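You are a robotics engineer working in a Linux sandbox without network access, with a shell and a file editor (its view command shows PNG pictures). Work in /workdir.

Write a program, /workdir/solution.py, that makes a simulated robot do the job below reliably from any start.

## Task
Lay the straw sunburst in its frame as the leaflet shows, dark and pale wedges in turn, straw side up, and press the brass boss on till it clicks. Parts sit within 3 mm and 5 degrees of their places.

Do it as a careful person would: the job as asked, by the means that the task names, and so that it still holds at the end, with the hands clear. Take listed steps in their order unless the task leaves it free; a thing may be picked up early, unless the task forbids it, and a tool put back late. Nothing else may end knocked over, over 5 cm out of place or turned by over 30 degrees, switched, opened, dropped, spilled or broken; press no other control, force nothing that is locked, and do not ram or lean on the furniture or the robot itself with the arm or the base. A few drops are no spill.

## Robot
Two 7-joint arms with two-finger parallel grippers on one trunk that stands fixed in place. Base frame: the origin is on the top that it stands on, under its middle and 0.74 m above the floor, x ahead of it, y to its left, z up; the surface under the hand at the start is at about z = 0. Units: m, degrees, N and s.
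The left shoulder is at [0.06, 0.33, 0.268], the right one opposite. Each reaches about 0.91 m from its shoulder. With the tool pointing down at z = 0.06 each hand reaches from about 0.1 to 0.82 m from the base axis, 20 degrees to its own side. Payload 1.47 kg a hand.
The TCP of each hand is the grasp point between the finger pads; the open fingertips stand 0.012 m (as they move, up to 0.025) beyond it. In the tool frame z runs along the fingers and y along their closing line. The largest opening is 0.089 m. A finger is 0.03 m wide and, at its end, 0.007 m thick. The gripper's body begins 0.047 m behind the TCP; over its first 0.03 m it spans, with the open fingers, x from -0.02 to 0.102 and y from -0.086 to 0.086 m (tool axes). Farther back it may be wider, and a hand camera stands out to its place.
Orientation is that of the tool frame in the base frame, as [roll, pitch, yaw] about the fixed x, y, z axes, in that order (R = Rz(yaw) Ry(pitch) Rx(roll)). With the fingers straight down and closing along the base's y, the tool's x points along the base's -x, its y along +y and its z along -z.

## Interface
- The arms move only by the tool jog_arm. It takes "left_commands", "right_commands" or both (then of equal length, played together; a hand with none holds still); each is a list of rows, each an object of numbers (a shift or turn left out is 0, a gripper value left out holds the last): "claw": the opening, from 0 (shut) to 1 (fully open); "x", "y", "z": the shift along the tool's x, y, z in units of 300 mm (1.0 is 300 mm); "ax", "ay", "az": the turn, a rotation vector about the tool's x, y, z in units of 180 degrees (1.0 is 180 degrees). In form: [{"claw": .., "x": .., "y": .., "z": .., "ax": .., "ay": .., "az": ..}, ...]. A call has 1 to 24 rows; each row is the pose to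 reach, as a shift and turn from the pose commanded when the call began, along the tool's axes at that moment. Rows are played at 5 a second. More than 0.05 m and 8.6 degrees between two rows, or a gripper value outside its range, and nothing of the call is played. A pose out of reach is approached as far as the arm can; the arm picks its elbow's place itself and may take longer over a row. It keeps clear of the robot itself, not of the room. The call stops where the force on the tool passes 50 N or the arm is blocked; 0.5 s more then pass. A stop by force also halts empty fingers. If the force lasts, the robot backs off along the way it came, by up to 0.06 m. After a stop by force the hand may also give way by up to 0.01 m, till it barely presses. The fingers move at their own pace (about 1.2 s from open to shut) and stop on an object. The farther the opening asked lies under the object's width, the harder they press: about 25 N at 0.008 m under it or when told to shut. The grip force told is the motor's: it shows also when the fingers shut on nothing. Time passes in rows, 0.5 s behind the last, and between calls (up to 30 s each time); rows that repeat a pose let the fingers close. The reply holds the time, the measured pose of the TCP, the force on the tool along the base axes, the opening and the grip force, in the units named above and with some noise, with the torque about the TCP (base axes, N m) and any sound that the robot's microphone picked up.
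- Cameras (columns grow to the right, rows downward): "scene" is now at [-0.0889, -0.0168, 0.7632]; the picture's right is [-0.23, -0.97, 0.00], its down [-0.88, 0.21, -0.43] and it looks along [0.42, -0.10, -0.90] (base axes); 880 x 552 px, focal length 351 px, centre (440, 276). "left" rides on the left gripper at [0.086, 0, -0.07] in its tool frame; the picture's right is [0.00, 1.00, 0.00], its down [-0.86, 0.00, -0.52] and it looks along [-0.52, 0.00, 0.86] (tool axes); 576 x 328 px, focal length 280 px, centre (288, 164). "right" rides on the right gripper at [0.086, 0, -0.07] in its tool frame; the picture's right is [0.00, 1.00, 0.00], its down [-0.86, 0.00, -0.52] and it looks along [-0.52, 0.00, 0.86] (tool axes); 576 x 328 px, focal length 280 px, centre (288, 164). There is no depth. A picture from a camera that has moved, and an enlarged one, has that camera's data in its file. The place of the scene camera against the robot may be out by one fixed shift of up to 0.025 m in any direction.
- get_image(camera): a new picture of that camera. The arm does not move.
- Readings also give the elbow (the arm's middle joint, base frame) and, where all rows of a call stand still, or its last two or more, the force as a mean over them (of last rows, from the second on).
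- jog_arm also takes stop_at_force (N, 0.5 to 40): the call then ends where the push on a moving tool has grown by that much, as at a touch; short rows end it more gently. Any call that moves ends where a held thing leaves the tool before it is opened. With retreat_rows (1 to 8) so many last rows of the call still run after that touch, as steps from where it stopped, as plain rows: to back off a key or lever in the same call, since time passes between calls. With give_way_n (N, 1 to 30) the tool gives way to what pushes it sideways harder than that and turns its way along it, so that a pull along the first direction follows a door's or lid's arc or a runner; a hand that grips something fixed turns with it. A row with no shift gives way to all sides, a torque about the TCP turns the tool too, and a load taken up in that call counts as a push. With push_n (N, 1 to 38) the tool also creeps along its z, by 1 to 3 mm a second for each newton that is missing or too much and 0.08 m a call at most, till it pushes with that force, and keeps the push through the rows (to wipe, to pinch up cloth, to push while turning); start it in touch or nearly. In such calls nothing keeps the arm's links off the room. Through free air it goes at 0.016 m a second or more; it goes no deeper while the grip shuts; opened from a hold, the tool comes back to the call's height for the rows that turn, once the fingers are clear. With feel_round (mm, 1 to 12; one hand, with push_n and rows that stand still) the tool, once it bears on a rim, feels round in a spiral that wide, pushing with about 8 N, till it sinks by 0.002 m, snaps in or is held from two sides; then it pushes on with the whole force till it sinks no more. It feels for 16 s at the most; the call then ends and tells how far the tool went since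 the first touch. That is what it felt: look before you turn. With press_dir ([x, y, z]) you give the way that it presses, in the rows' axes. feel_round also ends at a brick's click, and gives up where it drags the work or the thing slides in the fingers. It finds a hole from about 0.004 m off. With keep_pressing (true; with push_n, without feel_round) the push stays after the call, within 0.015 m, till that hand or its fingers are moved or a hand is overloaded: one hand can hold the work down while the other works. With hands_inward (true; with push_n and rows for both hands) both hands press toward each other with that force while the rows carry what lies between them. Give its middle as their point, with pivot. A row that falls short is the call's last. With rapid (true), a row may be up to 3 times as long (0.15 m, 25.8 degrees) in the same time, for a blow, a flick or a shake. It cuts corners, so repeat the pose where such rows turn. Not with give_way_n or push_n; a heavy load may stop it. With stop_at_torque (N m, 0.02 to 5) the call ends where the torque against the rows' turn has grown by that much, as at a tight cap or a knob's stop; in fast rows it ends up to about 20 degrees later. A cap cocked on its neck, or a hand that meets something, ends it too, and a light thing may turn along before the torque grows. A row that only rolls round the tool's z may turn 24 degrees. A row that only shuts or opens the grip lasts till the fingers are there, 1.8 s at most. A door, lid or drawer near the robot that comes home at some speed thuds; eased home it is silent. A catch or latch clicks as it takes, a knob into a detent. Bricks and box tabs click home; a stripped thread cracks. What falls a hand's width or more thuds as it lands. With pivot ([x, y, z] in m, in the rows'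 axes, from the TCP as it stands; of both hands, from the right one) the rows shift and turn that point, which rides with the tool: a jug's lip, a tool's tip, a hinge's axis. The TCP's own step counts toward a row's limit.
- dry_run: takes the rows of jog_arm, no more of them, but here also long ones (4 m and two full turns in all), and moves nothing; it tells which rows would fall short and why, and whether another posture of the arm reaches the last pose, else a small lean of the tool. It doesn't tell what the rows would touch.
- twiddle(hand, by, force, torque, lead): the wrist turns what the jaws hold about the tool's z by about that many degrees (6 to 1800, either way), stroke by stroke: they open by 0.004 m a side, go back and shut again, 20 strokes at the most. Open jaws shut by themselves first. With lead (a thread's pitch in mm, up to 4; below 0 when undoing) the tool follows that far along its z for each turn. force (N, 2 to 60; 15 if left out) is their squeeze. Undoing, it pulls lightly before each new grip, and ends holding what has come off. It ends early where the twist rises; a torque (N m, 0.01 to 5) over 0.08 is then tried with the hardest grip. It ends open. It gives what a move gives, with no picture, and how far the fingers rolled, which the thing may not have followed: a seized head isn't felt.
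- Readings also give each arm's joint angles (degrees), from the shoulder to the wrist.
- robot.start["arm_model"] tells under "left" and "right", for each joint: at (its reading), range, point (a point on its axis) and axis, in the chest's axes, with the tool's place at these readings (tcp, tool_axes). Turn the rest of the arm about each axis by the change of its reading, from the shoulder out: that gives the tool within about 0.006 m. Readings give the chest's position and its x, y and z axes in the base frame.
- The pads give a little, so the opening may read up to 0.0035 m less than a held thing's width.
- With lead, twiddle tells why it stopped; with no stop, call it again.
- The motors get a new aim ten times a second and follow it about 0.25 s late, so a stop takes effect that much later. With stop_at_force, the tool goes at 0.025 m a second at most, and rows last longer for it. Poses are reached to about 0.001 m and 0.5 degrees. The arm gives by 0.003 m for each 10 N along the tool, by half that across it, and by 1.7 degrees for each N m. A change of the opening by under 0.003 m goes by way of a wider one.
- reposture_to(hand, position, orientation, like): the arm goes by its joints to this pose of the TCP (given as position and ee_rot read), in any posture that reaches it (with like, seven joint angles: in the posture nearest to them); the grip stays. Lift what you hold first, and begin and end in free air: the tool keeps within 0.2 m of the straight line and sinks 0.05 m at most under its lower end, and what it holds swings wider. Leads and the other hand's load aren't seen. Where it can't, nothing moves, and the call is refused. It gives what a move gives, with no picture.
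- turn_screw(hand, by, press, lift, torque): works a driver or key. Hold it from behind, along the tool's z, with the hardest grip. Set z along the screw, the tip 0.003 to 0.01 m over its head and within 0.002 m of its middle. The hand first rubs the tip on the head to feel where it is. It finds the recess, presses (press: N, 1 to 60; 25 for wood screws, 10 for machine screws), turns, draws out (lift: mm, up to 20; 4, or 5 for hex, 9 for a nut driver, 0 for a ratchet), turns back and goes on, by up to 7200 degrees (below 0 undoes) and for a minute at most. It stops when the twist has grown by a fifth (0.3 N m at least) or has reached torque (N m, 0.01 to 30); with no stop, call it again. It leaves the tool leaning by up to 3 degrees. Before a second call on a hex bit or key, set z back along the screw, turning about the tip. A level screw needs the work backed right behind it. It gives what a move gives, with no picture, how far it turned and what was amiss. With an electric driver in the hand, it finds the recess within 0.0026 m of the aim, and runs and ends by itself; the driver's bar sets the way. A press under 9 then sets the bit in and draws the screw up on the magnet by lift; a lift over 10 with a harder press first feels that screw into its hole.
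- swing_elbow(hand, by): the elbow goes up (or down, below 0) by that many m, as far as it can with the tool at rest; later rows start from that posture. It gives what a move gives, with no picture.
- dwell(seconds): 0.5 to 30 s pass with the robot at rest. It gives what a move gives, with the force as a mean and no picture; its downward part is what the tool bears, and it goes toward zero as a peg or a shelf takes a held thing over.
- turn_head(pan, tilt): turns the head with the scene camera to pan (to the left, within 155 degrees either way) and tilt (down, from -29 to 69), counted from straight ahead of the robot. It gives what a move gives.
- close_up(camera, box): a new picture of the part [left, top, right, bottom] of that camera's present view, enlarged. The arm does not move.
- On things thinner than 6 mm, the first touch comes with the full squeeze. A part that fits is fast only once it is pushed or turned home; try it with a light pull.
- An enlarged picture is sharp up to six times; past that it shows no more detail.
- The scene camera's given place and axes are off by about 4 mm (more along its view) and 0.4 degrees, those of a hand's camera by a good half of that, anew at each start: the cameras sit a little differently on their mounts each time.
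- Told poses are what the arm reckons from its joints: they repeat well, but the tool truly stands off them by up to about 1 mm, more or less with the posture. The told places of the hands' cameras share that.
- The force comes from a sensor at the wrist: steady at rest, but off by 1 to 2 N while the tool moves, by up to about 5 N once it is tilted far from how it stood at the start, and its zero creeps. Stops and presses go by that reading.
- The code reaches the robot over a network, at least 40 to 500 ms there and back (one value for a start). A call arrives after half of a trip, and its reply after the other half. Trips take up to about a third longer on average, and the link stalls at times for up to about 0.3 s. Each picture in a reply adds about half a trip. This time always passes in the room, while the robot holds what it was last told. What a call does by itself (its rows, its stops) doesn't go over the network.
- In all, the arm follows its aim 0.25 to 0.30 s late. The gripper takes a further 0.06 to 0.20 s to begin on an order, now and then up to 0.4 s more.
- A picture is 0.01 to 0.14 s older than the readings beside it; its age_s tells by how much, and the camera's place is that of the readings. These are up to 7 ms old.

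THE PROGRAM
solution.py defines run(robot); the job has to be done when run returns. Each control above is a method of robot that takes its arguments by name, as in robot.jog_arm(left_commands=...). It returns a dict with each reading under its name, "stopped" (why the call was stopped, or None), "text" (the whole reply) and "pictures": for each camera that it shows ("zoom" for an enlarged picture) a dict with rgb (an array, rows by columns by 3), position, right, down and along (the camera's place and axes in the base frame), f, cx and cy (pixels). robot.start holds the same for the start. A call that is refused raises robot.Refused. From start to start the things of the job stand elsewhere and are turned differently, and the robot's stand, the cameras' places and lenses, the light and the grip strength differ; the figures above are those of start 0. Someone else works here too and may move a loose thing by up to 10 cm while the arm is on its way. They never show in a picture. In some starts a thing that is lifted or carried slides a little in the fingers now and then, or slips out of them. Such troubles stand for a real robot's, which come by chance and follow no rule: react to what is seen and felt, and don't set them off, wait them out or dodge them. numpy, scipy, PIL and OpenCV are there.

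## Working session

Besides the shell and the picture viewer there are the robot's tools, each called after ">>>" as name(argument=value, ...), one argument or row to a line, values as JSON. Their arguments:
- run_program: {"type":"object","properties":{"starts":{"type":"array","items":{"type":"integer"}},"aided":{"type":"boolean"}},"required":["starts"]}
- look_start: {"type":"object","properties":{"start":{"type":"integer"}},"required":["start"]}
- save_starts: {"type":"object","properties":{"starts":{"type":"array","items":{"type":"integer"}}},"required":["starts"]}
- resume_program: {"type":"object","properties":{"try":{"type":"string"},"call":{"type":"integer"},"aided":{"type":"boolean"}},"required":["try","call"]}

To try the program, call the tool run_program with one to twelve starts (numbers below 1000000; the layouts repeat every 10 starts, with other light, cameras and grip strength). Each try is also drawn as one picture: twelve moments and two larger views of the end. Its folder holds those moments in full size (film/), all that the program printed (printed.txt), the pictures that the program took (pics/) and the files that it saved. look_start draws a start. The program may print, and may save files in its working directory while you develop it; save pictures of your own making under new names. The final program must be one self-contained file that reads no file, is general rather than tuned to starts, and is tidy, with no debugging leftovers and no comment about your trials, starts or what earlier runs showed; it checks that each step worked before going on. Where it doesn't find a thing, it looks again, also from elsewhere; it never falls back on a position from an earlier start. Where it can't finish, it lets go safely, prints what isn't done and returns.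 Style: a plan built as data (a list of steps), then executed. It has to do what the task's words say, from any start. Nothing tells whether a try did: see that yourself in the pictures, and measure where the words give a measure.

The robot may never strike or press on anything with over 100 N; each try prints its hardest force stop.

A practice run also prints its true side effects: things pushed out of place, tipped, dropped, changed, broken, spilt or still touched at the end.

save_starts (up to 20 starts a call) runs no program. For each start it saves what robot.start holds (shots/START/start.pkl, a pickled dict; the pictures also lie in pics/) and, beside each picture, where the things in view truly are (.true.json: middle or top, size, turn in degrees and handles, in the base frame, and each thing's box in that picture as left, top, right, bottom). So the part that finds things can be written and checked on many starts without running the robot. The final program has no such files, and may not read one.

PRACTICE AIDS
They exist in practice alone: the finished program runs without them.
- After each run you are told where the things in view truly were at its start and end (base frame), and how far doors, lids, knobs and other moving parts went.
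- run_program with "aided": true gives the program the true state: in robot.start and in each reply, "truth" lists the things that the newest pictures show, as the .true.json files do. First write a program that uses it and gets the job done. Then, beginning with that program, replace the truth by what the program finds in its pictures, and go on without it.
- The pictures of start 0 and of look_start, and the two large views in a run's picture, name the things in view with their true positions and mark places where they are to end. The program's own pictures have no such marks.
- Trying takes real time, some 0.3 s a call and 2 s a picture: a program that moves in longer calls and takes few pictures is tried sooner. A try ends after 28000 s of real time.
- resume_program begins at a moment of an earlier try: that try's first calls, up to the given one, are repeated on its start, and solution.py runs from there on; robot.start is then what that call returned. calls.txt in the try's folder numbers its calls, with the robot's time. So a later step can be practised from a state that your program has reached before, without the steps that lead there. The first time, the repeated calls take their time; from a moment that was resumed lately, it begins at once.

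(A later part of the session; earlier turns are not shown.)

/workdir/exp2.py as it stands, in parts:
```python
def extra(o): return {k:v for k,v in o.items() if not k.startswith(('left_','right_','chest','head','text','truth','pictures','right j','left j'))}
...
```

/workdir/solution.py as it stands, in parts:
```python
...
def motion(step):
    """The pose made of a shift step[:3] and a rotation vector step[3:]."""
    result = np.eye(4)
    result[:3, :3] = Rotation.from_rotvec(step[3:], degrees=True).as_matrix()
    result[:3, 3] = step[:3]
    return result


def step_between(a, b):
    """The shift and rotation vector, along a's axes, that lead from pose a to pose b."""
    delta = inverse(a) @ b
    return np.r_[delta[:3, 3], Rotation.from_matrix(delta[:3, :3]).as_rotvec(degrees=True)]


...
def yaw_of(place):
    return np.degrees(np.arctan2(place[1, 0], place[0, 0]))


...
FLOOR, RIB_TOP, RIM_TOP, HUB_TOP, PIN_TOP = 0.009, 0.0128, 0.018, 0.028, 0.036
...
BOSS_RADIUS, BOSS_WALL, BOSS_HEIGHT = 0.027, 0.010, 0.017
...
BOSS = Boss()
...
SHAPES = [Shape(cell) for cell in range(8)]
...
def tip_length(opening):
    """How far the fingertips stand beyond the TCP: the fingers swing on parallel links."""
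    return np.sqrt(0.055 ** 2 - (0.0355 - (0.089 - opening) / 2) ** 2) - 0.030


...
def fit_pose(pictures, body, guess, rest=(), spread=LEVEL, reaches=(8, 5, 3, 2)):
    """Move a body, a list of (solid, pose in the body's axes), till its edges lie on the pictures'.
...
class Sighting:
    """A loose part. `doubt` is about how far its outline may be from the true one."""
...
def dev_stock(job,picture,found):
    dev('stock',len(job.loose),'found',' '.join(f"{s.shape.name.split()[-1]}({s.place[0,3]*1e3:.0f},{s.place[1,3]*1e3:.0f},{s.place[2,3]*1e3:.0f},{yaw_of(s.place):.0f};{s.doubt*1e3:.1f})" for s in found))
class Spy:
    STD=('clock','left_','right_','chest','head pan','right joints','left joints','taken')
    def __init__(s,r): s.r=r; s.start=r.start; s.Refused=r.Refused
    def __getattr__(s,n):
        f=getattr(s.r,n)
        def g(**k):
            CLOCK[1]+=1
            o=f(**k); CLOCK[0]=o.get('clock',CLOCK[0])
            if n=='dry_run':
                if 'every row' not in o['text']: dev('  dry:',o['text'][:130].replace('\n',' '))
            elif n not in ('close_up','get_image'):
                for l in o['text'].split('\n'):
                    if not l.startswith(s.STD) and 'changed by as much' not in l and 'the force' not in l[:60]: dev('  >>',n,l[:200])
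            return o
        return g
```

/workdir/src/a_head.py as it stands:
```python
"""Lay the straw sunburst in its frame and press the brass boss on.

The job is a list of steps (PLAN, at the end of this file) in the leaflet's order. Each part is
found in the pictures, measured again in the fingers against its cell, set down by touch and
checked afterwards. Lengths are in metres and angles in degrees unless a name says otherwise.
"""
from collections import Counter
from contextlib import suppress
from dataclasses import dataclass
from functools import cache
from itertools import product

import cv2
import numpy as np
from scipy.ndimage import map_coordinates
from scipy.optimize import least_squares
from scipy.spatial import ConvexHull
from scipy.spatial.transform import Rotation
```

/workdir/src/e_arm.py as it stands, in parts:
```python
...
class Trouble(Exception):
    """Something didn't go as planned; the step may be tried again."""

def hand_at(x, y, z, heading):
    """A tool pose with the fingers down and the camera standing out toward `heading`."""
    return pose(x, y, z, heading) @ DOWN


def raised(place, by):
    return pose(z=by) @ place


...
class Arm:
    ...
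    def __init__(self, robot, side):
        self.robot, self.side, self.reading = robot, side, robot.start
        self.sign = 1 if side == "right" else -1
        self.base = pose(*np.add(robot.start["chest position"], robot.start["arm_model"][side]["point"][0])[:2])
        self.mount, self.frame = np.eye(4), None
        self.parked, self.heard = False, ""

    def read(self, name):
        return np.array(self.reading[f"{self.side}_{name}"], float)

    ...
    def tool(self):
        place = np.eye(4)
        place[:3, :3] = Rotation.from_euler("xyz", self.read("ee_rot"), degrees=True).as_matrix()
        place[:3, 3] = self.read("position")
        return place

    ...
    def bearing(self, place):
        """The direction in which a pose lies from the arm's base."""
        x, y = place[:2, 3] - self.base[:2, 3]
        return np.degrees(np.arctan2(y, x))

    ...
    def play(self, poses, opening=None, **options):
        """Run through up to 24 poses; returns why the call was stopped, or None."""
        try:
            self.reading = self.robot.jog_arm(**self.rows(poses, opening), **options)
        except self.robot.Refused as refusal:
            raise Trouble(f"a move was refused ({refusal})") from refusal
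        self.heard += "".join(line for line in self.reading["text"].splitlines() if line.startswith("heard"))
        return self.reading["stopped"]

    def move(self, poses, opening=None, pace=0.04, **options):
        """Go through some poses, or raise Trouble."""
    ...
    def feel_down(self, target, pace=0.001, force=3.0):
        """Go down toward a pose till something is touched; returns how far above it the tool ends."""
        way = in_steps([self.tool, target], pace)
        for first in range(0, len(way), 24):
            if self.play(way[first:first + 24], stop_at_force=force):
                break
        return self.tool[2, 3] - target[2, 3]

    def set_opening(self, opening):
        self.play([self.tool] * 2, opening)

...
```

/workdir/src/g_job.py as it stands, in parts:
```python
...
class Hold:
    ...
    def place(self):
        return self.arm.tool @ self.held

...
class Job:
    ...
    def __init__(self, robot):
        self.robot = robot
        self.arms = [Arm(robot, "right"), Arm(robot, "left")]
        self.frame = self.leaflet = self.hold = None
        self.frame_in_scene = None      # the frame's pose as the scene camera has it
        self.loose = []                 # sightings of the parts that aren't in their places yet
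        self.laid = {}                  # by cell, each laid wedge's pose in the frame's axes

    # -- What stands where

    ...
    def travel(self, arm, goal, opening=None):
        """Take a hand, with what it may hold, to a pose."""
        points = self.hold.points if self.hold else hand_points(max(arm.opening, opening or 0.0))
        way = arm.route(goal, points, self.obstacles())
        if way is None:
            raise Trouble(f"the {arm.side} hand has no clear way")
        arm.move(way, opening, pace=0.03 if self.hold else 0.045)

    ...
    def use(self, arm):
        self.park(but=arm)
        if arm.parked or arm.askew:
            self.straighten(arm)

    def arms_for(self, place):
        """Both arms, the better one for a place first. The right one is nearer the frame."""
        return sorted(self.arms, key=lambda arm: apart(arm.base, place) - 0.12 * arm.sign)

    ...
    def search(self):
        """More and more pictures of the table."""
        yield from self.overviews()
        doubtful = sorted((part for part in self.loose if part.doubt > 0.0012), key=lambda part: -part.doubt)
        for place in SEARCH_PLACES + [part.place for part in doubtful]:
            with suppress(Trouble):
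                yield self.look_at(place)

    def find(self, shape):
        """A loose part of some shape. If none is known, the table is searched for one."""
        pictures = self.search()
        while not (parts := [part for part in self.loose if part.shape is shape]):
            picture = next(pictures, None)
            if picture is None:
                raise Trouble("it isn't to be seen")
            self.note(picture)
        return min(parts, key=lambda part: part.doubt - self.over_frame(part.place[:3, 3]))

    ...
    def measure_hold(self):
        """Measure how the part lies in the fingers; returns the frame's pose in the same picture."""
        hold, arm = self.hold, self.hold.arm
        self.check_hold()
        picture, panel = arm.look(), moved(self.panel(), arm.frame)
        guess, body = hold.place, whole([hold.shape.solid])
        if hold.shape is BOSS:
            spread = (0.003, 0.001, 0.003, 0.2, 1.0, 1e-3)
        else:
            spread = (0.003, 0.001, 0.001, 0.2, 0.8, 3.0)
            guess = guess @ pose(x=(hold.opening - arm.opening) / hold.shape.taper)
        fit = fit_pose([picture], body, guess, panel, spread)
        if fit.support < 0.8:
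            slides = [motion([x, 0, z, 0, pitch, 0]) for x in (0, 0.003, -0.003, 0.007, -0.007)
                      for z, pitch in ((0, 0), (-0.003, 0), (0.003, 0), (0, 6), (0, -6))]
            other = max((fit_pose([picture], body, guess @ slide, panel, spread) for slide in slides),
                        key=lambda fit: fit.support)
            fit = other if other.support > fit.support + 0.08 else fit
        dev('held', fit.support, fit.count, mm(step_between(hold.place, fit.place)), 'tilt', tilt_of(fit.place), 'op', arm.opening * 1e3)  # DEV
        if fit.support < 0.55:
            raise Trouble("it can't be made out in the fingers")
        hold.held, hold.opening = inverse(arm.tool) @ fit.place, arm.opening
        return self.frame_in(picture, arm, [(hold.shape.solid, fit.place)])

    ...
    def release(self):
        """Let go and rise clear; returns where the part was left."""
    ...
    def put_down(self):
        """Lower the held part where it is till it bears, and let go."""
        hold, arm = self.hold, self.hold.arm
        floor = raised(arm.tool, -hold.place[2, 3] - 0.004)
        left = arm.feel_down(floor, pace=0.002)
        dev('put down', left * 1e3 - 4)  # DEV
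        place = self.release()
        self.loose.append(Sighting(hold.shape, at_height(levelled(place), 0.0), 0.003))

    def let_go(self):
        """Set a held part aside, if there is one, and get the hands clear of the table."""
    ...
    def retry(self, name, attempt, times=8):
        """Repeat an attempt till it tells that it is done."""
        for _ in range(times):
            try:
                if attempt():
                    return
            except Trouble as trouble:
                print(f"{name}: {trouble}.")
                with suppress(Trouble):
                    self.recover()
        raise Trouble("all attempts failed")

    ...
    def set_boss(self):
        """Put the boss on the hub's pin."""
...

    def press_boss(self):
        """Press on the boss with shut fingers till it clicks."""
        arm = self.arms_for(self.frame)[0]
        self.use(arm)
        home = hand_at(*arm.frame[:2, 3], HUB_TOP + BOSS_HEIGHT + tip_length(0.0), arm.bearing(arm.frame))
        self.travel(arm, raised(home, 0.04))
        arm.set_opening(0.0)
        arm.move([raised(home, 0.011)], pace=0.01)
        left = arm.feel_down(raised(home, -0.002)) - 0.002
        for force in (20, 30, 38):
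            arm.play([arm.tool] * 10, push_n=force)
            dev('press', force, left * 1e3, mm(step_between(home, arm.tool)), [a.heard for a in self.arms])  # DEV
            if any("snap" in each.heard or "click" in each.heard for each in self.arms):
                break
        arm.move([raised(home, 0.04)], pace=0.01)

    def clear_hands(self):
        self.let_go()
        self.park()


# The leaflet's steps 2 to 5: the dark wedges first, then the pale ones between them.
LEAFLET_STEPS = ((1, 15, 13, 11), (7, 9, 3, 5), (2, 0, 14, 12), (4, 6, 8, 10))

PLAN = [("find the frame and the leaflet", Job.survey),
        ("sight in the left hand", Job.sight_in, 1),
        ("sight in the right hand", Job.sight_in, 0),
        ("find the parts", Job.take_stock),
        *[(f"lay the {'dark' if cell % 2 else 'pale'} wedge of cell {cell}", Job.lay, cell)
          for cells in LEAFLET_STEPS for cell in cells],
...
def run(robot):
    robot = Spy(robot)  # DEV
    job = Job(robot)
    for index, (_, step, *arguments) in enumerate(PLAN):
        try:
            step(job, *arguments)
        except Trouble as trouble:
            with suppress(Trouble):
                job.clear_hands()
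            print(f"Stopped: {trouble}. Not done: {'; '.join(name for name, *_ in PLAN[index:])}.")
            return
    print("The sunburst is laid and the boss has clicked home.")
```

```bash
cd /workdir; grep -h " held " runs/014*/printed.txt | cut -c1-140
```

```text
[123s #51 ] held 0.82 121 [-0.27 -0.46 -0.77  0.05  0.18 -0.25] tilt 0.15 op 28.8
[129s #56 ] held 0.86 107 [ 0.49 -0.05  0.3   0.03 -0.45  0.1 ] tilt 0.52 op 28.8
[176s #79 ] held 0.84 123 [ 1.65 -0.18 -0.93 -0.04  0.91 -0.67] tilt 1.01 op 28.1
[183s #84 ] held 0.76 116 [-0.23  0.39  0.95 -0.02 -1.    0.22] tilt 0.99 op 28.1
[241s #119 ] held 0.77 145 [ 3.06  0.54 -0.72 -0.01  0.43  0.37] tilt 0.47 op 33.1
[249s #124 ] held 0.81 165 [ 1.01 -0.19  0.34 -0.01 -0.39 -0.14] tilt 0.36 op 33.1
[308s #159 ] held 0.85 166 [-0.17  1.02 -0.19 -0.05  0.09  0.14] tilt 0.38 op 34.7
[312s #162 ] held 0.76 150 [ 0.24 -0.75 -0.45 -0.04 -0.12  0.01] tilt 0.44 op 34.7
[354s #184 ] held 0.92 131 [-0.72 -0.48 -0.5  -0.05  0.82 -0.25] tilt 0.92 op 28.8
[361s #189 ] held 0.84 103 [ 0.56 -0.1   0.66 -0.02 -0.55  0.3 ] tilt 0.37 op 28.8
[464s #234 ] held 0.93 129 [-1.01 -0.55 -0.32  0.05  0.44  0.92] tilt 0.54 op 33.7
[468s #237 ] held 0.78 120 [ 0.68  0.22 -0.42  0.03 -0.25  0.01] tilt 0.55 op 33.7
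[534s #269 ] held 0.75 69 [ 6.62 -0.11  0.57  0.    0.39 -0.18] tilt 0.7 op 31.1
[542s #274 ] held 0.94 84 [-1.01  0.13 -0.43 -0.03  0.64  0.03] tilt 0.75 op 31.1
[596s #300 ] held 0.88 167 [ 0.01 -0.52  0.15  0.04  0.06 -0.04] tilt 0.38 op 32.8
[602s #304 ] held 0.87 172 [-0.22 -0.27  0.03  0.03  0.16  0.2 ] tilt 0.08 op 32.8
[639s #325 ] held 0.95 148 [ 0.55 -0.25 -0.27  0.02 -0.14 -0.78] tilt 0.18 op 20.3
[645s #330 ] held 0.96 161 [-0.59 -0.23  0.1   0.02  0.19  0.21] tilt 0.22 op 20.3
[698s #355 ] held 0.62 76 [ 1.56 -0.09 -0.6  -0.02  1.13 -0.6 ] tilt 0.93 op 33.1
[706s #360 ] held 0.8 109 [ 0.16  0.06 -0.36  0.02  0.6  -0.12] tilt 0.54 op 33.1
[740s #379 ] held 0.84 133 [ 1.05  0.62 -0.5  -0.06  0.49 -0.08] tilt 0.39 op 20.3
[747s #384 ] held 0.96 165 [-0.64 -0.32 -0.08 -0.07 -0.15 -0.07] tilt 0.19 op 20.3
[812s #421 ] held 0.94 159 [-0.25  0.27 -0.66 -0.03  0.46  0.16] tilt 0.36 op 36.7
[818s #426 ] held 0.88 156 [-0.46  0.07 -0.45 -0.03  0.31  0.04] tilt 0.28 op 36.7
[863s #450 ] held 0.83 76 [-1.97  0.07  3.08  0.02  3.12  0.07] tilt 3.14 op 35.6
[903s #472 ] held 0.74 64 [-1.77  0.48  1.3  -0.01  1.78  0.31] tilt 1.79 op 34.0
[941s #493 ] held 0.88 35 [ 1.99 -0.27 -0.55  0.02  0.08  0.03] tilt 0.22 op 37.3
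[945s #496 ] held 0.82 32 [ 0.04 -0.   -0.2   0.   -0.12 -0.21] tilt 0.35 op 37.3
[994s #521 ] held 0.91 136 [ 0.49 -0.49 -0.3  -0.02  0.48  0.07] tilt 0.61 op 20.3
[1000s #526 ] held 0.9 151 [-0.2   0.54 -0.15 -0.04  0.13 -0.03] tilt 0.34 op 20.3
[1010s #532 ] held 0.9 136 [-0.37 -0.1  -0.22 -0.04  0.33 -0.09] tilt 0.27 op 20.3
[1014s #535 ] held 0.92 157 [ 0.36 -0.01 -0.33 -0.05 -0.14  0.16] tilt 0.18 op 20.3
[1089s #574 ] held 0.89 110 [-1.61 -0.8  -1.02 -0.01  0.83  0.72] tilt 1.03 op 33.7
[1097s #579 ] held 0.86 118 [-0.14  0.52  0.16 -0.02  0.28 -0.04] tilt 0.21 op 33.7
[1148s #603 ]   >> jog_arm stopped in row 11 (right hand): the held thing left the tool; the commanded pose is now the measured one
The wedge for cell 10: the right arm stopped short (stopped in row 11 (right hand): the held thing left the tool; the commanded pose is now 
```

```bash
cd /workdir; for r in 006 007 008 009; do echo == $r; grep -n -i -E "snap|boss|press|pull|top" runs/$r*/printed.txt | cut -c1-220 | head -24; done
```

```text
== 006
20:down stopped in row 15 (right hand): the forc [-0.63  0.15  0.84 -0.    0.1   0.04] [-0.3 -0.2  0.2] [0.   0.01 0.03]
41:down stopped in row 15 (right hand): the forc [ 0.14 -0.05  0.03 -0.    0.1   0.05] [-0.1 -0.4  0.6] [0.07 0.01 0.  ]
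62:down stopped in row 14 (right hand): the forc [-0.11  0.14 -1.3   0.1   0.1  -0.43] [-0.3  0.1  1. ] [ 0.03 -0.06 -0.01]
83:down stopped in row 15 (right hand): the forc [-0.25  0.02  0.33  0.   -0.    0.06] [-0.3  0.   0.7] [-0.01 -0.07  0.  ]
== 007
2:(0.061, -0.167) 0 {'stopped': None, 'right hand would fall short': 'row 3 (row 3: joint 2, 4 at its end (1 is at the shoulder); short by 0.032 m and 0.0 degrees; another posture of the arm reaches the last pose)'} righ
3:(0.061, -0.167) 180 {'stopped': None, 'right hand would fall short': 'row 3 (row 3: joint 2, 4 at its end (1 is at the shoulder); short by 0.032 m and 0.0 degrees; another posture of the arm reaches the last pose)'} ri
4:(0.199, -0.431) 0 {'stopped': None, 'every row is in reach': ''} every row is in reach
5:(0.199, -0.431) 180 {'stopped': None, 'every row is in reach': ''} every row is in reach
6:(0.103, -0.198) 0 {'stopped': None, 'right hand would fall short': "row 3 (row 3: the arm would meet the robot's body; short by 0.197 m and 0.0 degrees; no clear posture reaches the last pose from here; it does with th
7:(0.103, -0.198) 180 {'stopped': None, 'right hand would fall short': "row 3 (row 3: the arm would meet the robot's body; short by 0.22 m and 0.0 degrees; no clear posture reaches the last pose from here; it does with t
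8:(0.219, -0.347) 0 {'stopped': None, 'right hand would fall short': 'row 3 (row 3: joint 2, 4 at its end (1 is at the shoulder); short by 0.034 m and 0.0 degrees; another posture of the arm reaches the last pose)'} righ
9:(0.219, -0.347) 180 {'stopped': None, 'right hand would fall short': "row 3 (row 3: the arm would meet the robot's body; short by 0.208 m and 0.0 degrees; no clear posture reaches the last pose from here; it does with 
10:(0.208, 0.318) 0 {'stopped': None, 'every row is in reach': ''} every row is in reach
11:(0.208, 0.318) 180 {'stopped': None, 'right hand would fall short': 'row 3 (row 3: the arm would meet the other arm; short by 0.219 m and 0.0 degrees; no clear posture reaches the last pose from here; it does with the
22:down stopped in row 8 (right hand): the force on the tool changed by as much as was asked; the commanded pose now lies on the row's line, as far along as the tool got [-0.57  0.48  4.47  0.   -0.1   0.1 ] [ 0.2 -0.1  
23:push stopped in row 10 (right hand): it sank and bears again, or is held from two sides; the commanded pose is now the measured one [ 1.23 -0.72 29.37  0.11 -0.2   3.1 ] [-0.2  0.  -0.4] clock: 66.2
47:stopped in row 10 (right hand): it sank and bears again, or is held from two sides; the commanded pose is now the measured one
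48:pull None [ 1.53 -0.72 23.97  0.11 -0.2   3.1 ] [ 0.3 -0.4 -0.5] {'stopped': None, 'clock': 69.7}
== 008
1:stopped in row 11 (r [ 300.7 -140.3   69.3]
== 009
1:  >> jog_arm 80.8 heard: snap
2:stopped in row 11 (r [ 301.1 -140.3   69.7]
6:pull stopped in row 5 (right hand): [ 0.  -0.   0.   0.   0.1  0. ] [-0.5 -0.4  0.4] 0.0536
```

```bash
cd /workdir; cat runs/009*/printed.txt | cut -c1-250; echo; cat runs/008*/printed.txt | cut -c1-250; sed -n 18,60p runs/007*/printed.txt | cut -c1-200; tail -40 runs/009*/solution.py
```

```text
  >> jog_arm 80.8 heard: snap
stopped in row 11 (r [ 301.1 -140.3   69.7]
12 None [ 301.4 -140.1   68.9]
25 None [ 301.4 -140.    68.8]
38 None [ 301.5 -140.    68.8]
pull stopped in row 5 (right hand): [ 0.  -0.   0.   0.   0.1  0. ] [-0.5 -0.4  0.4] 0.0536
AttributeError: 'NoneType' object has no attribute 'rint'

The above exception was the direct cause of the following exception:

Traceback (most recent call last):
  File "solution.py", line 686, in run
    repo(L,T,L.chain.solve(T,[-j5/5,0,j5/5,130,j5,-25,(j5-180 if j5>0 else j5+180)]))
    ~~~~^^^^^^^^^^^^^^^^^^^^^^^^^^^^^^^^^^^^^^^^^^^^^^^^^^^^^^^^^^^^^^^^^^^^^^^^^^^^^
  File "solution.py", line 664, in repo
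    print('repo',np.round(q),C.read('joint angles'),C.reading['clock']); return True
                 ~~~~~~~~^^^
TypeError: loop of ufunc does not support argument 0 of type NoneType which has no callable rint method

stopped in row 11 (r [ 300.7 -140.3   69.3]
10 None [ 301.2 -139.9   68.8] ['clock: 83.4', 'right_mean force: [-3.22, -1.24, 9.82]'] []
15 None [ 301.1 -139.9   68.9] ['clock: 86.0', 'right_mean force: [-3.22, -3.58, 14.7]'] []
20 None [ 301.2 -139.9   68.9] ['clock: 88.5', 'right_mean force: [-5.7, -4.58, 19.9]'] []
25 None [ 301.2 -139.9   68.9] ['clock: 91.1', 'right_mean force: [-6.73, -6.4, 24.91]'] []
30 None [ 301.2 -139.9   68.8] ['clock: 93.6', 'right_mean force: [-8.41, -7.78, 29.6]'] []
36 None [ 301.3 -139.8   68.8] ['clock: 96.2', 'right_mean force: [-10.56, -9.65, 35.83]'] []
right 0 0.199 -0.431 -15.0 ['joint+posture', 'body-']
right 0 0.208 0.318 62.0 ['other-', 'other-']
right 0 0.159 0.15 -6.0 ['OK', 'OK']
right 0 0.061 -0.167 140.0 ['joint+posture', 'joint+posture']
right 1 0.103 -0.198 -149.0 ['body+posture', 'joint+posture']
right 1 0.129 -0.055 -133.0 ['OK', 'OK']
right 1 0.219 -0.347 -170.0 ['body-', 'joint+posture']
right 1 0.198 0.33 -120.0 ['other-', 'other-']
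right 2 0.23 0.275 107.0 ['OK', 'OK']
right 2 0.196 -0.21 -70.0 ['OK', 'OK']
right 2 0.232 -0.393 62.0 ['OK', 'OK']
right 3 0.185 0.167 22.0 ['OK', 'body+posture']
right 3 0.242 -0.4 -58.0 ['OK', 'OK']
right 3 0.087 -0.102 -72.0 ['OK', 'OK']
right 3 0.215 0.345 -15.0 ['other-', 'other-']
right 3 0.132 -0.209 -48.0 ['joint+posture', 'joint+posture']
right 4 0.237 -0.398 164.0 ['OK', 'OK']
right 4 0.105 0.127 11.0 ['OK', 'body+posture']
right 5 0.139 -0.168 114.0 ['OK', 'body+posture']
right 5 0.247 0.31 47.0 ['OK', 'other+posture']
right 6 0.215 -0.178 -81.0 ['OK', 'OK']
right 6 0.16 0.018 68.0 ['OK', 'OK']
right 6 0.272 -0.375 -14.0 ['OK', 'OK']
right 6 0.239 0.304 11.0 ['OK', 'joint+posture']
right 7 0.116 0.124 147.0 ['OK', 'OK']
right 7 0.152 -0.217 26.0 ['joint+posture', 'body-']
right 7 0.225 -0.438 90.0 ['OK', 'OK']
right 7 0.181 0.242 -11.0 ['other-', 'other-']
right 8 0.11 -0.177 63.0 ['joint+posture', 'body-']
right 8 0.243 0.238 -33.0 ['OK', 'OK']
right 9 0.197 -0.181 -40.0 ['OK', 'OK']
left 0 0.199 -0.431 -15.0 ['?left hand would fall short: row 1, 2, 3 (row 1: the arm is stretched; short by 0.02 m and 0.0 degrees; no clear posture reaches the last pose from here)-', '?left hand would fall short: row 1, 2, 3 (row 1: the arm is stre
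left 0 0.208 0.318 62.0 ['body-', 'body-']
left 0 0.159 0.15 -6.0 ['OK', 'body+posture']
left 0 0.061 -0.167 140.0 ['other+posture', 'other+posture']
left 1 0.103 -0.198 -149.0 ['other-', 'other-']
left 1 0.129 -0.055 -133.0 ['OK', 'OK']
left 1 0.219 -0.347 -170.0 ['other-', 'other-']
left 1 0.198 0.33 -120.0 ['joint-', 'joint-']
left 2 0.23 0.275 107.0 ['OK', 'OK']
left 2 0.196 -0.21 -70.0 ['OK', 'other+posture']
left 2 0.232 -0.393 62.0 ['?left hand would fall short: row 2, 3 (row 2: the arm is stretched; short by 0.086 m and 19.0 degrees; no clear posture reaches the last pose from here; it does with the tool turned by [-26.0, 14.0, 0.0] degrees about the b
left 3 0.185 0.167 22.0 ['OK', 'OK']
left 3 0.242 -0.4 -58.0 ['?left hand would fall short: row 2, 3 (row 2: the arm is stretched; short by 0.089 m and 19.0 degrees; no clear posture reaches the last pose from here; it does with the tool turned by [-29.0, 7.0, 0.0] degrees about the bas
left 3 0.087 -0.102 -72.0 ['OK', 'OK']
left 3 0.215 0.345 -15.0 ['joint+posture', 'joint-']
left 3 0.132 -0.209 -48.0 ['other-', 'other-']
left 4 0.237 -0.398 164.0 ['joint-', '?left hand would fall short: row 2, 3 (row 2: the arm is stretched; short by 0.102 m and 6.0 degrees; no clear posture reaches the last pose from here; it does with the tool turned by [-29.0, 8.0, 0.0] degrees ab
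left 4 0.105 0.127 11.0 ['OK', 'OK']
left 5 0.139 -0.168 114.0 ['other+posture', 'other+posture']
left 5 0.247 0.31 47.0 ['OK', 'OK']
left 6 0.215 -0.178 -81.0 ['OK', 'OK']
left 6 0.16 0.018 68.0 ['OK', 'OK']
left 6 0.272 -0.375 -14.0 ['?left hand would fall short: row 2, 3 (row 2: the arm is stretched; short by 0.03 m and 2.0 degrees; no clear posture reaches the last pose from here; it does with the tool turned by [-29.0, 7.0, 0.0] degrees about the bas
left 6 0.239 0.304 11.0 ['OK', 'OK']
left 7 0.116 0.124 147.0 ['body+posture', 'OK']
left 7 0.152 -0.217 26.0 ['other-', 'other-']
left 7 0.225 -0.438 90.0 ['?left hand would fall short: row 1, 2, 3 (row 1: the arm is stretched; short by 0.033 m and 2.0 degrees; no clear posture reaches the last pose from here)-', '?left hand would fall short: row 1, 2, 3 (row 1: the arm is stre
left 7 0.181 0.242 -11.0 ['joint+posture', 'body-']
left 8 0.11 -0.177 63.0 ['other-', 'other-']
left 8 0.243 0.238 -33.0 ['OK', 'body+posture']
left 9 0.197 -0.181 -40.0 ['OK', 'body+posture']
small [ 0.14  0.41 -0.53 -0.   -0.    0.1 ] [ 0.04  0.41 -0.43  0.   -0.1   0.1 ]
small [-0.    0.37 -0.13  0.   -0.1   0.1 ] [-0.1   0.37 -0.13  0.   -0.1   0.1 ]
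small [-0.08  0.31 -0.13  0.   -0.1   0.1 ] [-0.18  0.31 -0.13  0.   -0.1   0.1 ]
small [-0.03 -0.07  0.07 -0.1   0.4  -0.4 ] [-0.03  0.03  0.17 -0.1   0.4  -0.4 ]
down stopped in row 8 (right hand): the force on the tool changed by as much as was asked; the commanded pose now lies on the row's line, as far along as the tool got [-0.57  0.48  4.47  0.   -0.1   0
push stopped in row 10 (right hand): it sank and bears again, or is held from two sides; the commanded pose is now the measured one [ 1.23 -0.72 29.37  0.11 -0.2   3.1 ] [-0.2  0.  -0.4] clock: 66.2
left_position: [0.2998, 0.6001, 0.3294]
left_ee_rot: [179.9, 0.1, 180.0]
left_contact_force: [-0.4, 0.1, -0.1]
left_mean force: [-0.31, 0.02, -0.05]
left_wrist_torque: [-0.02, -0.06, 0.01]
left_opening: 0.0887
left_grip_force: 0.1
left_joint angles: [56.0, -75.8, -47.8, 116.3, -54.8, 118.3, -173.1]
left_elbow: [-0.0621, 0.5802, 0.374]
right_position: [0.2999, -0.1392, 0.0351]
right_ee_rot: [-179.9, 0.2, 86.9]
right_contact_force: [-0.2, 0.0, -0.4]
right_mean force: [-1.15, -0.76, 10.27]
right_wrist_torque: [0.0, -0.05, 0.01]
right_opening: 0.0533
right_grip_force: 22.0
right_joint angles: [38.3, -5.7, 0.3, 162.0, -0.2, 24.0, -48.2]
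right_elbow: [0.0782, -0.316, 0.5649]
right joints allow a turn about the tool's z of: [230.0, -130.0]
the right tool went since the first touch: [-0.0013, 0.0016, -0.0249]
chest position: [0.0001, -0.0002, 0.2681]
chest axes: [[1.0, 0.0, 0.0], [0.0, 1.0, 0.0], [0.0, 0.0, 1.0]]
head pan, tilt: [-13.3, 64.2]
stopped in row 10 (right hand): it sank and bears again, or is held from two sides; the commanded pose is now the measured one
pull None [ 1.53 -0.72 23.97  0.11 -0.2   3.1 ] [ 0.3 -0.4 -0.5] {'stopped': None, 'clock': 69.7}
            if n not in ('dry_run','close_up','get_image'):
                for l in o['text'].split('\n'):
                    if not l.startswith(s.STD) and 'changed by as much' not in l: print('  >>',n,o.get('clock'),l[:200])
            return o
        return g
def repo(C,T,q):
    try:
        C.reading=C.robot.reposture_to(hand=C.side,position=T[:3,3].tolist(),orientation=Rotation.from_matrix(T[:3,:3]).as_euler('xyz',degrees=True).tolist(),like=np.array(q).tolist())
        print('repo',np.round(q),C.read('joint angles'),C.reading['clock']); return True
    except C.robot.Refused as e: print('refused',e); return False
import re
def run(robot):
    robot=Spy(robot)
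    R=Arm(robot,'right'); L=Arm(robot,'left')
    F=pose(.30062,-.14043,0,-.08)
    def pull():
        T=hand_at(*F[:2,3],.0305+tip_length(.054),90)
        go(R,raised(T,.04),.066); R.play([R.tool],.066); go(R,T,step=.01); R.play([R.tool]*3,0.0); T=R.tool
        s=R.play([raised(T,z) for z in np.linspace(0,.004,10)],stop_at_force=3.)
        print('pull',s and s[:30],mm(step_between(T,R.tool)),R.read('contact_force'),R.opening)
        go(R,T,step=.002); R.play([R.tool]*2,.066); go(R,raised(T,.04))
    T=hand_at(*F[:2,3],.045+.0242+.008,90)
    go(R,raised(T,.02),0.0); R.play([R.tool],0.0); go(R,T)
    s=R.play([raised(T,z) for z in np.linspace(0,-.014,15)],stop_at_force=3.); print(s and s[:20],R.tool[:3,3]*1e3)
    for f in (12,25,38):
        s=R.play([R.tool]*12,push_n=f); print(f,s,R.tool[:3,3]*1e3)
    go(R,raised(R.tool,.03)); pull()
    go(R,hand_at(.4,-.4,.2,90))
    for j5 in (150,-150):
        T=hand_at(.30,.33,.2,180)
        repo(L,T,L.chain.solve(T,[-j5/5,0,j5/5,130,j5,-25,(j5-180 if j5>0 else j5+180)]))
        for op in (.089,.04):
            go(L,hand_at(.27,.33,.07,180),op); L.play([L.tool],op)
            out=[]
            for h in range(0,360,20):
                t=robot.dry_run(**L.rows([hand_at(.27,.33,.03,180+(h-180)*.5),hand_at(.27,.33,.03,h)]+[hand_at(.06+d,.33,.03,h) for d in np.arange(.19,.105,-.01)]))['text']
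                m=re.search(r'row (\d+): ([^;]*);',t)
                out.append((h,round(.22-.01*int(m[1])+.01,2),m[2][-12:]) if m else (h,'ok'))
            print(j5,op,L.read('joint angles'),out)
        go(L,hand_at(.30,.33,.2,180))
```

```bash
cd /workdir; python - <<'EOF'
import re
p='src/g_job.py'; s=open(p).read()
old=s[s.index("        if fit.support < 0.8:\n            slides"):s.index("        dev('held'")]
new='''        if fit.support < 0.7:
            slides = [motion([x, 0, z, 0, pitch, 0]) for x in (0, 0.003, -0.003, 0.007, -0.007)
                      for z, pitch in ((0, 0), (-0.003, 0), (0, 6), (0, -6))]
            others = [fit_pose([picture], body, guess @ slide, panel, spread) for slide in slides]
            fit = max([fit] + [other for other in others if other.support > fit.support + 0.12
                               and step_between(guess, other.place)[2] < 0.001], key=lambda fit: fit.support)
'''
s=s.replace(old,new)
s=s.replace('''                raise Trouble("it isn't to be seen")''','''                raise Impasse("the part isn't to be seen")''')
s=s.replace('''            except Trouble as trouble:
                print(f"{name}: {trouble}.")''','''            except Trouble as trouble:
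                print(f"{name}: {trouble}.")''')
s=s.replace('''        raise Trouble("all attempts failed")''','''        raise Impasse("all attempts failed")''')
old=s[s.index("    def press_boss(self):"):s.index("    def clear_hands")]
new='''    def press_boss(self):
        """Press on the boss with shut fingers till it clicks. If it doesn't, it is put on anew."""
        def attempt():
            if any(part.shape is BOSS for part in self.loose):
                self.set_boss()
            arm = self.arms_for(self.frame)[0]
            self.use(arm)
            home = hand_at(*arm.frame[:2, 3], HUB_TOP + BOSS_HEIGHT + tip_length(0.0), arm.bearing(arm.frame))
            self.travel(arm, raised(home, 0.04))
            arm.set_opening(0.0)
            arm.move([raised(home, 0.012)], pace=0.01)
            left = arm.feel_down(raised(home, -0.003)) - 0.003
            for force in (15, 25, 38) if left > -0.002 else ():
                arm.play([arm.tool] * 10, push_n=force)
                dev('press', force, left * 1e3, mm(step_between(home, arm.tool)), [a.clicked for a in self.arms])  # DEV
                if any(each.clicked for each in self.arms) and arm.tool[2, 3] - home[2, 3] < 0.001:
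                    arm.move([raised(home, 0.04)], pace=0.01)
                    return True
            self.loose.append(Sighting(BOSS, raised(self.frame, HUB_TOP), 0.003))
            raise Trouble("it hasn't clicked")

        self.retry("The boss", attempt, times=3)

'''
s=s.replace(old,new)
s=s.replace('''            hold, arm = self.hold, self.hold.arm
            for _ in range(3):
                for _ in range(2):''','''            hold, arm = self.hold, self.hold.arm
            for each in self.arms:
                each.clicked = False
            for _ in range(3):
                for _ in range(2):''')
s=s.replace('''    for index, (_, step, *arguments) in enumerate(PLAN):
        try:
            step(job, *arguments)
        except Trouble as trouble:''','''    for index, (_, step, *arguments) in enumerate(PLAN):
        if dev_step(job, index): continue  # DEV
        try:
            step(job, *arguments)
        except (Trouble, Impasse) as trouble:''')
s=s.replace('''            print(f"Stopped:''','''            dev_time()  # DEV
            print(f"Stopped:''')
s=s.replace('''    print("The sunburst is laid''','''    dev_time()  # DEV
    print("The sunburst is laid''')
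open(p,'w').write(s)
p='src/e_arm.py'; s=open(p).read()
s=s.replace('''def hand_at(''','''class Impasse(Exception):
    """The job can't be finished."""


def hand_at(''',1)
s=s.replace('''self.parked, self.heard = False, ""''','''self.parked = self.clicked = False''')
s=s.replace('''        self.heard += "".join(line for line in self.reading["text"].splitlines() if line.startswith("heard"))
''','''        self.clicked |= bool(re.search(r"^heard.*(snap|click)", self.reading["text"], re.MULTILINE))
''')
open(p,'w').write(s)
p='src/a_head.py'; s=open(p).read()
s=s.replace("from collections","import re\nfrom collections")
open(p,'w').write(s)
EOF
cat > devtail.py <<'EOF'


import time,pickle,base64,zlib
np.set_printoptions(precision=2,suppress=True,linewidth=200)
def mm(step): return np.r_[step[:3]*1e3,step[3:]]
CLOCK=[0,0,'']
SPENT=Counter(); T0=time.time(); RESUME=None
def dev(*a): print(f'[{CLOCK[0]:.0f}s #{CLOCK[1]} w{time.time()-T0:.0f}]',*[round(float(x),2) if isinstance(x,(float,np.floating)) else x for x in a])
def dev_time(): dev('time',{k:round(v) for k,v in SPENT.items()},'cpu',round(time.process_time()),'wall start',time.strftime('%H:%M:%S',time.gmtime(T0)))
def dev_stock(job,picture,found):
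    dev('stock',len(job.loose),'found',' '.join(f"{s.shape.name.split()[-1]}({s.place[0,3]*1e3:.0f},{s.place[1,3]*1e3:.0f},{s.place[2,3]*1e3:.0f},{yaw_of(s.place):.0f};{s.doubt*1e3:.1f})" for s in found))
def dev_state(job,index):
    return dict(index=index,call=CLOCK[1],frame=job.frame,leaflet=job.leaflet,frame_in_scene=job.frame_in_scene,laid=job.laid,
        loose=[(s.shape.name,s.place,s.doubt) for s in job.loose],arms=[(a.mount,a.frame,a.parked) for a in job.arms])
def dev_load(job,st):
    job.frame,job.leaflet,job.frame_in_scene,job.laid=st['frame'],st['leaflet'],st['frame_in_scene'],st['laid']
    by={s.name:s for s in SHAPES+[BOSS]}
    job.loose=[Sighting(by[n],p,d) for n,p,d in st['loose'] if n in by]
    for a,(m,f,pk) in zip(job.arms,st['arms']): a.mount,a.frame,a.parked=m,f,pk
def dev_step(job,index):
    if RESUME is not None:
        if index<RESUME['index']: return True
        if index==RESUME['index']: dev_load(job,RESUME); CLOCK[1]+=RESUME['call']
    pickle.dump(dev_state(job,index),open(f'state_{index:02d}.pkl','wb'))
    return False
class Spy:
    STD=('clock','left_','right_','chest','head pan','right joints','left joints','taken')
    def __init__(s,r):
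        s.r=r; s.start=r.start; s.Refused=r.Refused
        if RESUME is not None:
            s.start={'arm_model':{'left':{'point':[[.06,.33,0]]},'right':{'point':[[.06,-.33,0]]}},**r.start,**s.dwell(seconds=0.5)}
    def __getattr__(s,n):
        f=getattr(s.r,n)
        def g(**k):
            CLOCK[1]+=1; t=time.time()
            try: o=f(**k)
            finally: SPENT[n]+=time.time()-t; SPENT['n_'+n]+=1
            CLOCK[0]=o.get('clock',CLOCK[0])
            if n=='dry_run':
                if 'every row' not in o['text']: dev('  dry:',o['text'][:130].replace('\n',' '))
            elif n not in ('close_up','get_image'):
                for l in o['text'].split('\n'):
                    if not l.startswith(s.STD) and 'changed by as much' not in l and 'the force' not in l[:60]: dev('  >>',n,l[:200])
            return o
        return g
EOF
cat > build.sh <<'EOF'
#!/bin/bash
# build.sh dev | final | resume STATEFILE [extra.py]
cd /workdir
if [ "$1" = final ]; then cat src/*.py | grep -v '# DEV' > solution.py; else cat src/*.py devtail.py > solution.py; fi
if [ "$1" = resume ]; then
python - "$2" >> solution.py <<'PY'
import sys,base64,zlib,pickle
b=open(sys.argv[1],'rb').read()
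print(f"RESUME=pickle.loads(zlib.decompress(base64.b64decode({base64.b64encode(zlib.compress(b))!r})))")
print('resume at call',pickle.loads(b)['call'],file=sys.stderr)
PY
[ -n "$3" ] && cat "$3" >> solution.py
fi
python -m py_compile solution.py && python -m pyflakes solution.py 2>/dev/null | head
EOF
./build.sh dev; grep -n "heard" solution.py
```

```text
856:        self.clicked |= bool(re.search(r"^heard.*(snap|click)", self.reading["text"], re.MULTILINE))
```

```bash
cd /workdir; python - <<'EOF'
p='src/g_job.py'; s=open(p).read()
s=s.replace("            if any(part.shape is BOSS for part in self.loose):\n","            if not self.boss_on:\n")
s=s.replace('''            self.loose.append(Sighting(BOSS, raised(self.frame, HUB_TOP), 0.003))
''','''            self.boss_on = False
            self.loose.append(Sighting(BOSS, raised(self.frame, HUB_TOP), 0.003))
''')
s=s.replace('''                    self.release()
                    return True
                arm.move([raised(arm.tool, 0.006)]''','''                    self.release()
                    self.boss_on = True
                    return True
                arm.move([raised(arm.tool, 0.006)]''')
s=s.replace('''each laid wedge's pose in the frame's axes
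''','''each laid wedge's pose in the frame's axes
        self.boss_on = False
''')
open(p,'w').write(s)
EOF
./build.sh dev
```

```text
(no output)
```

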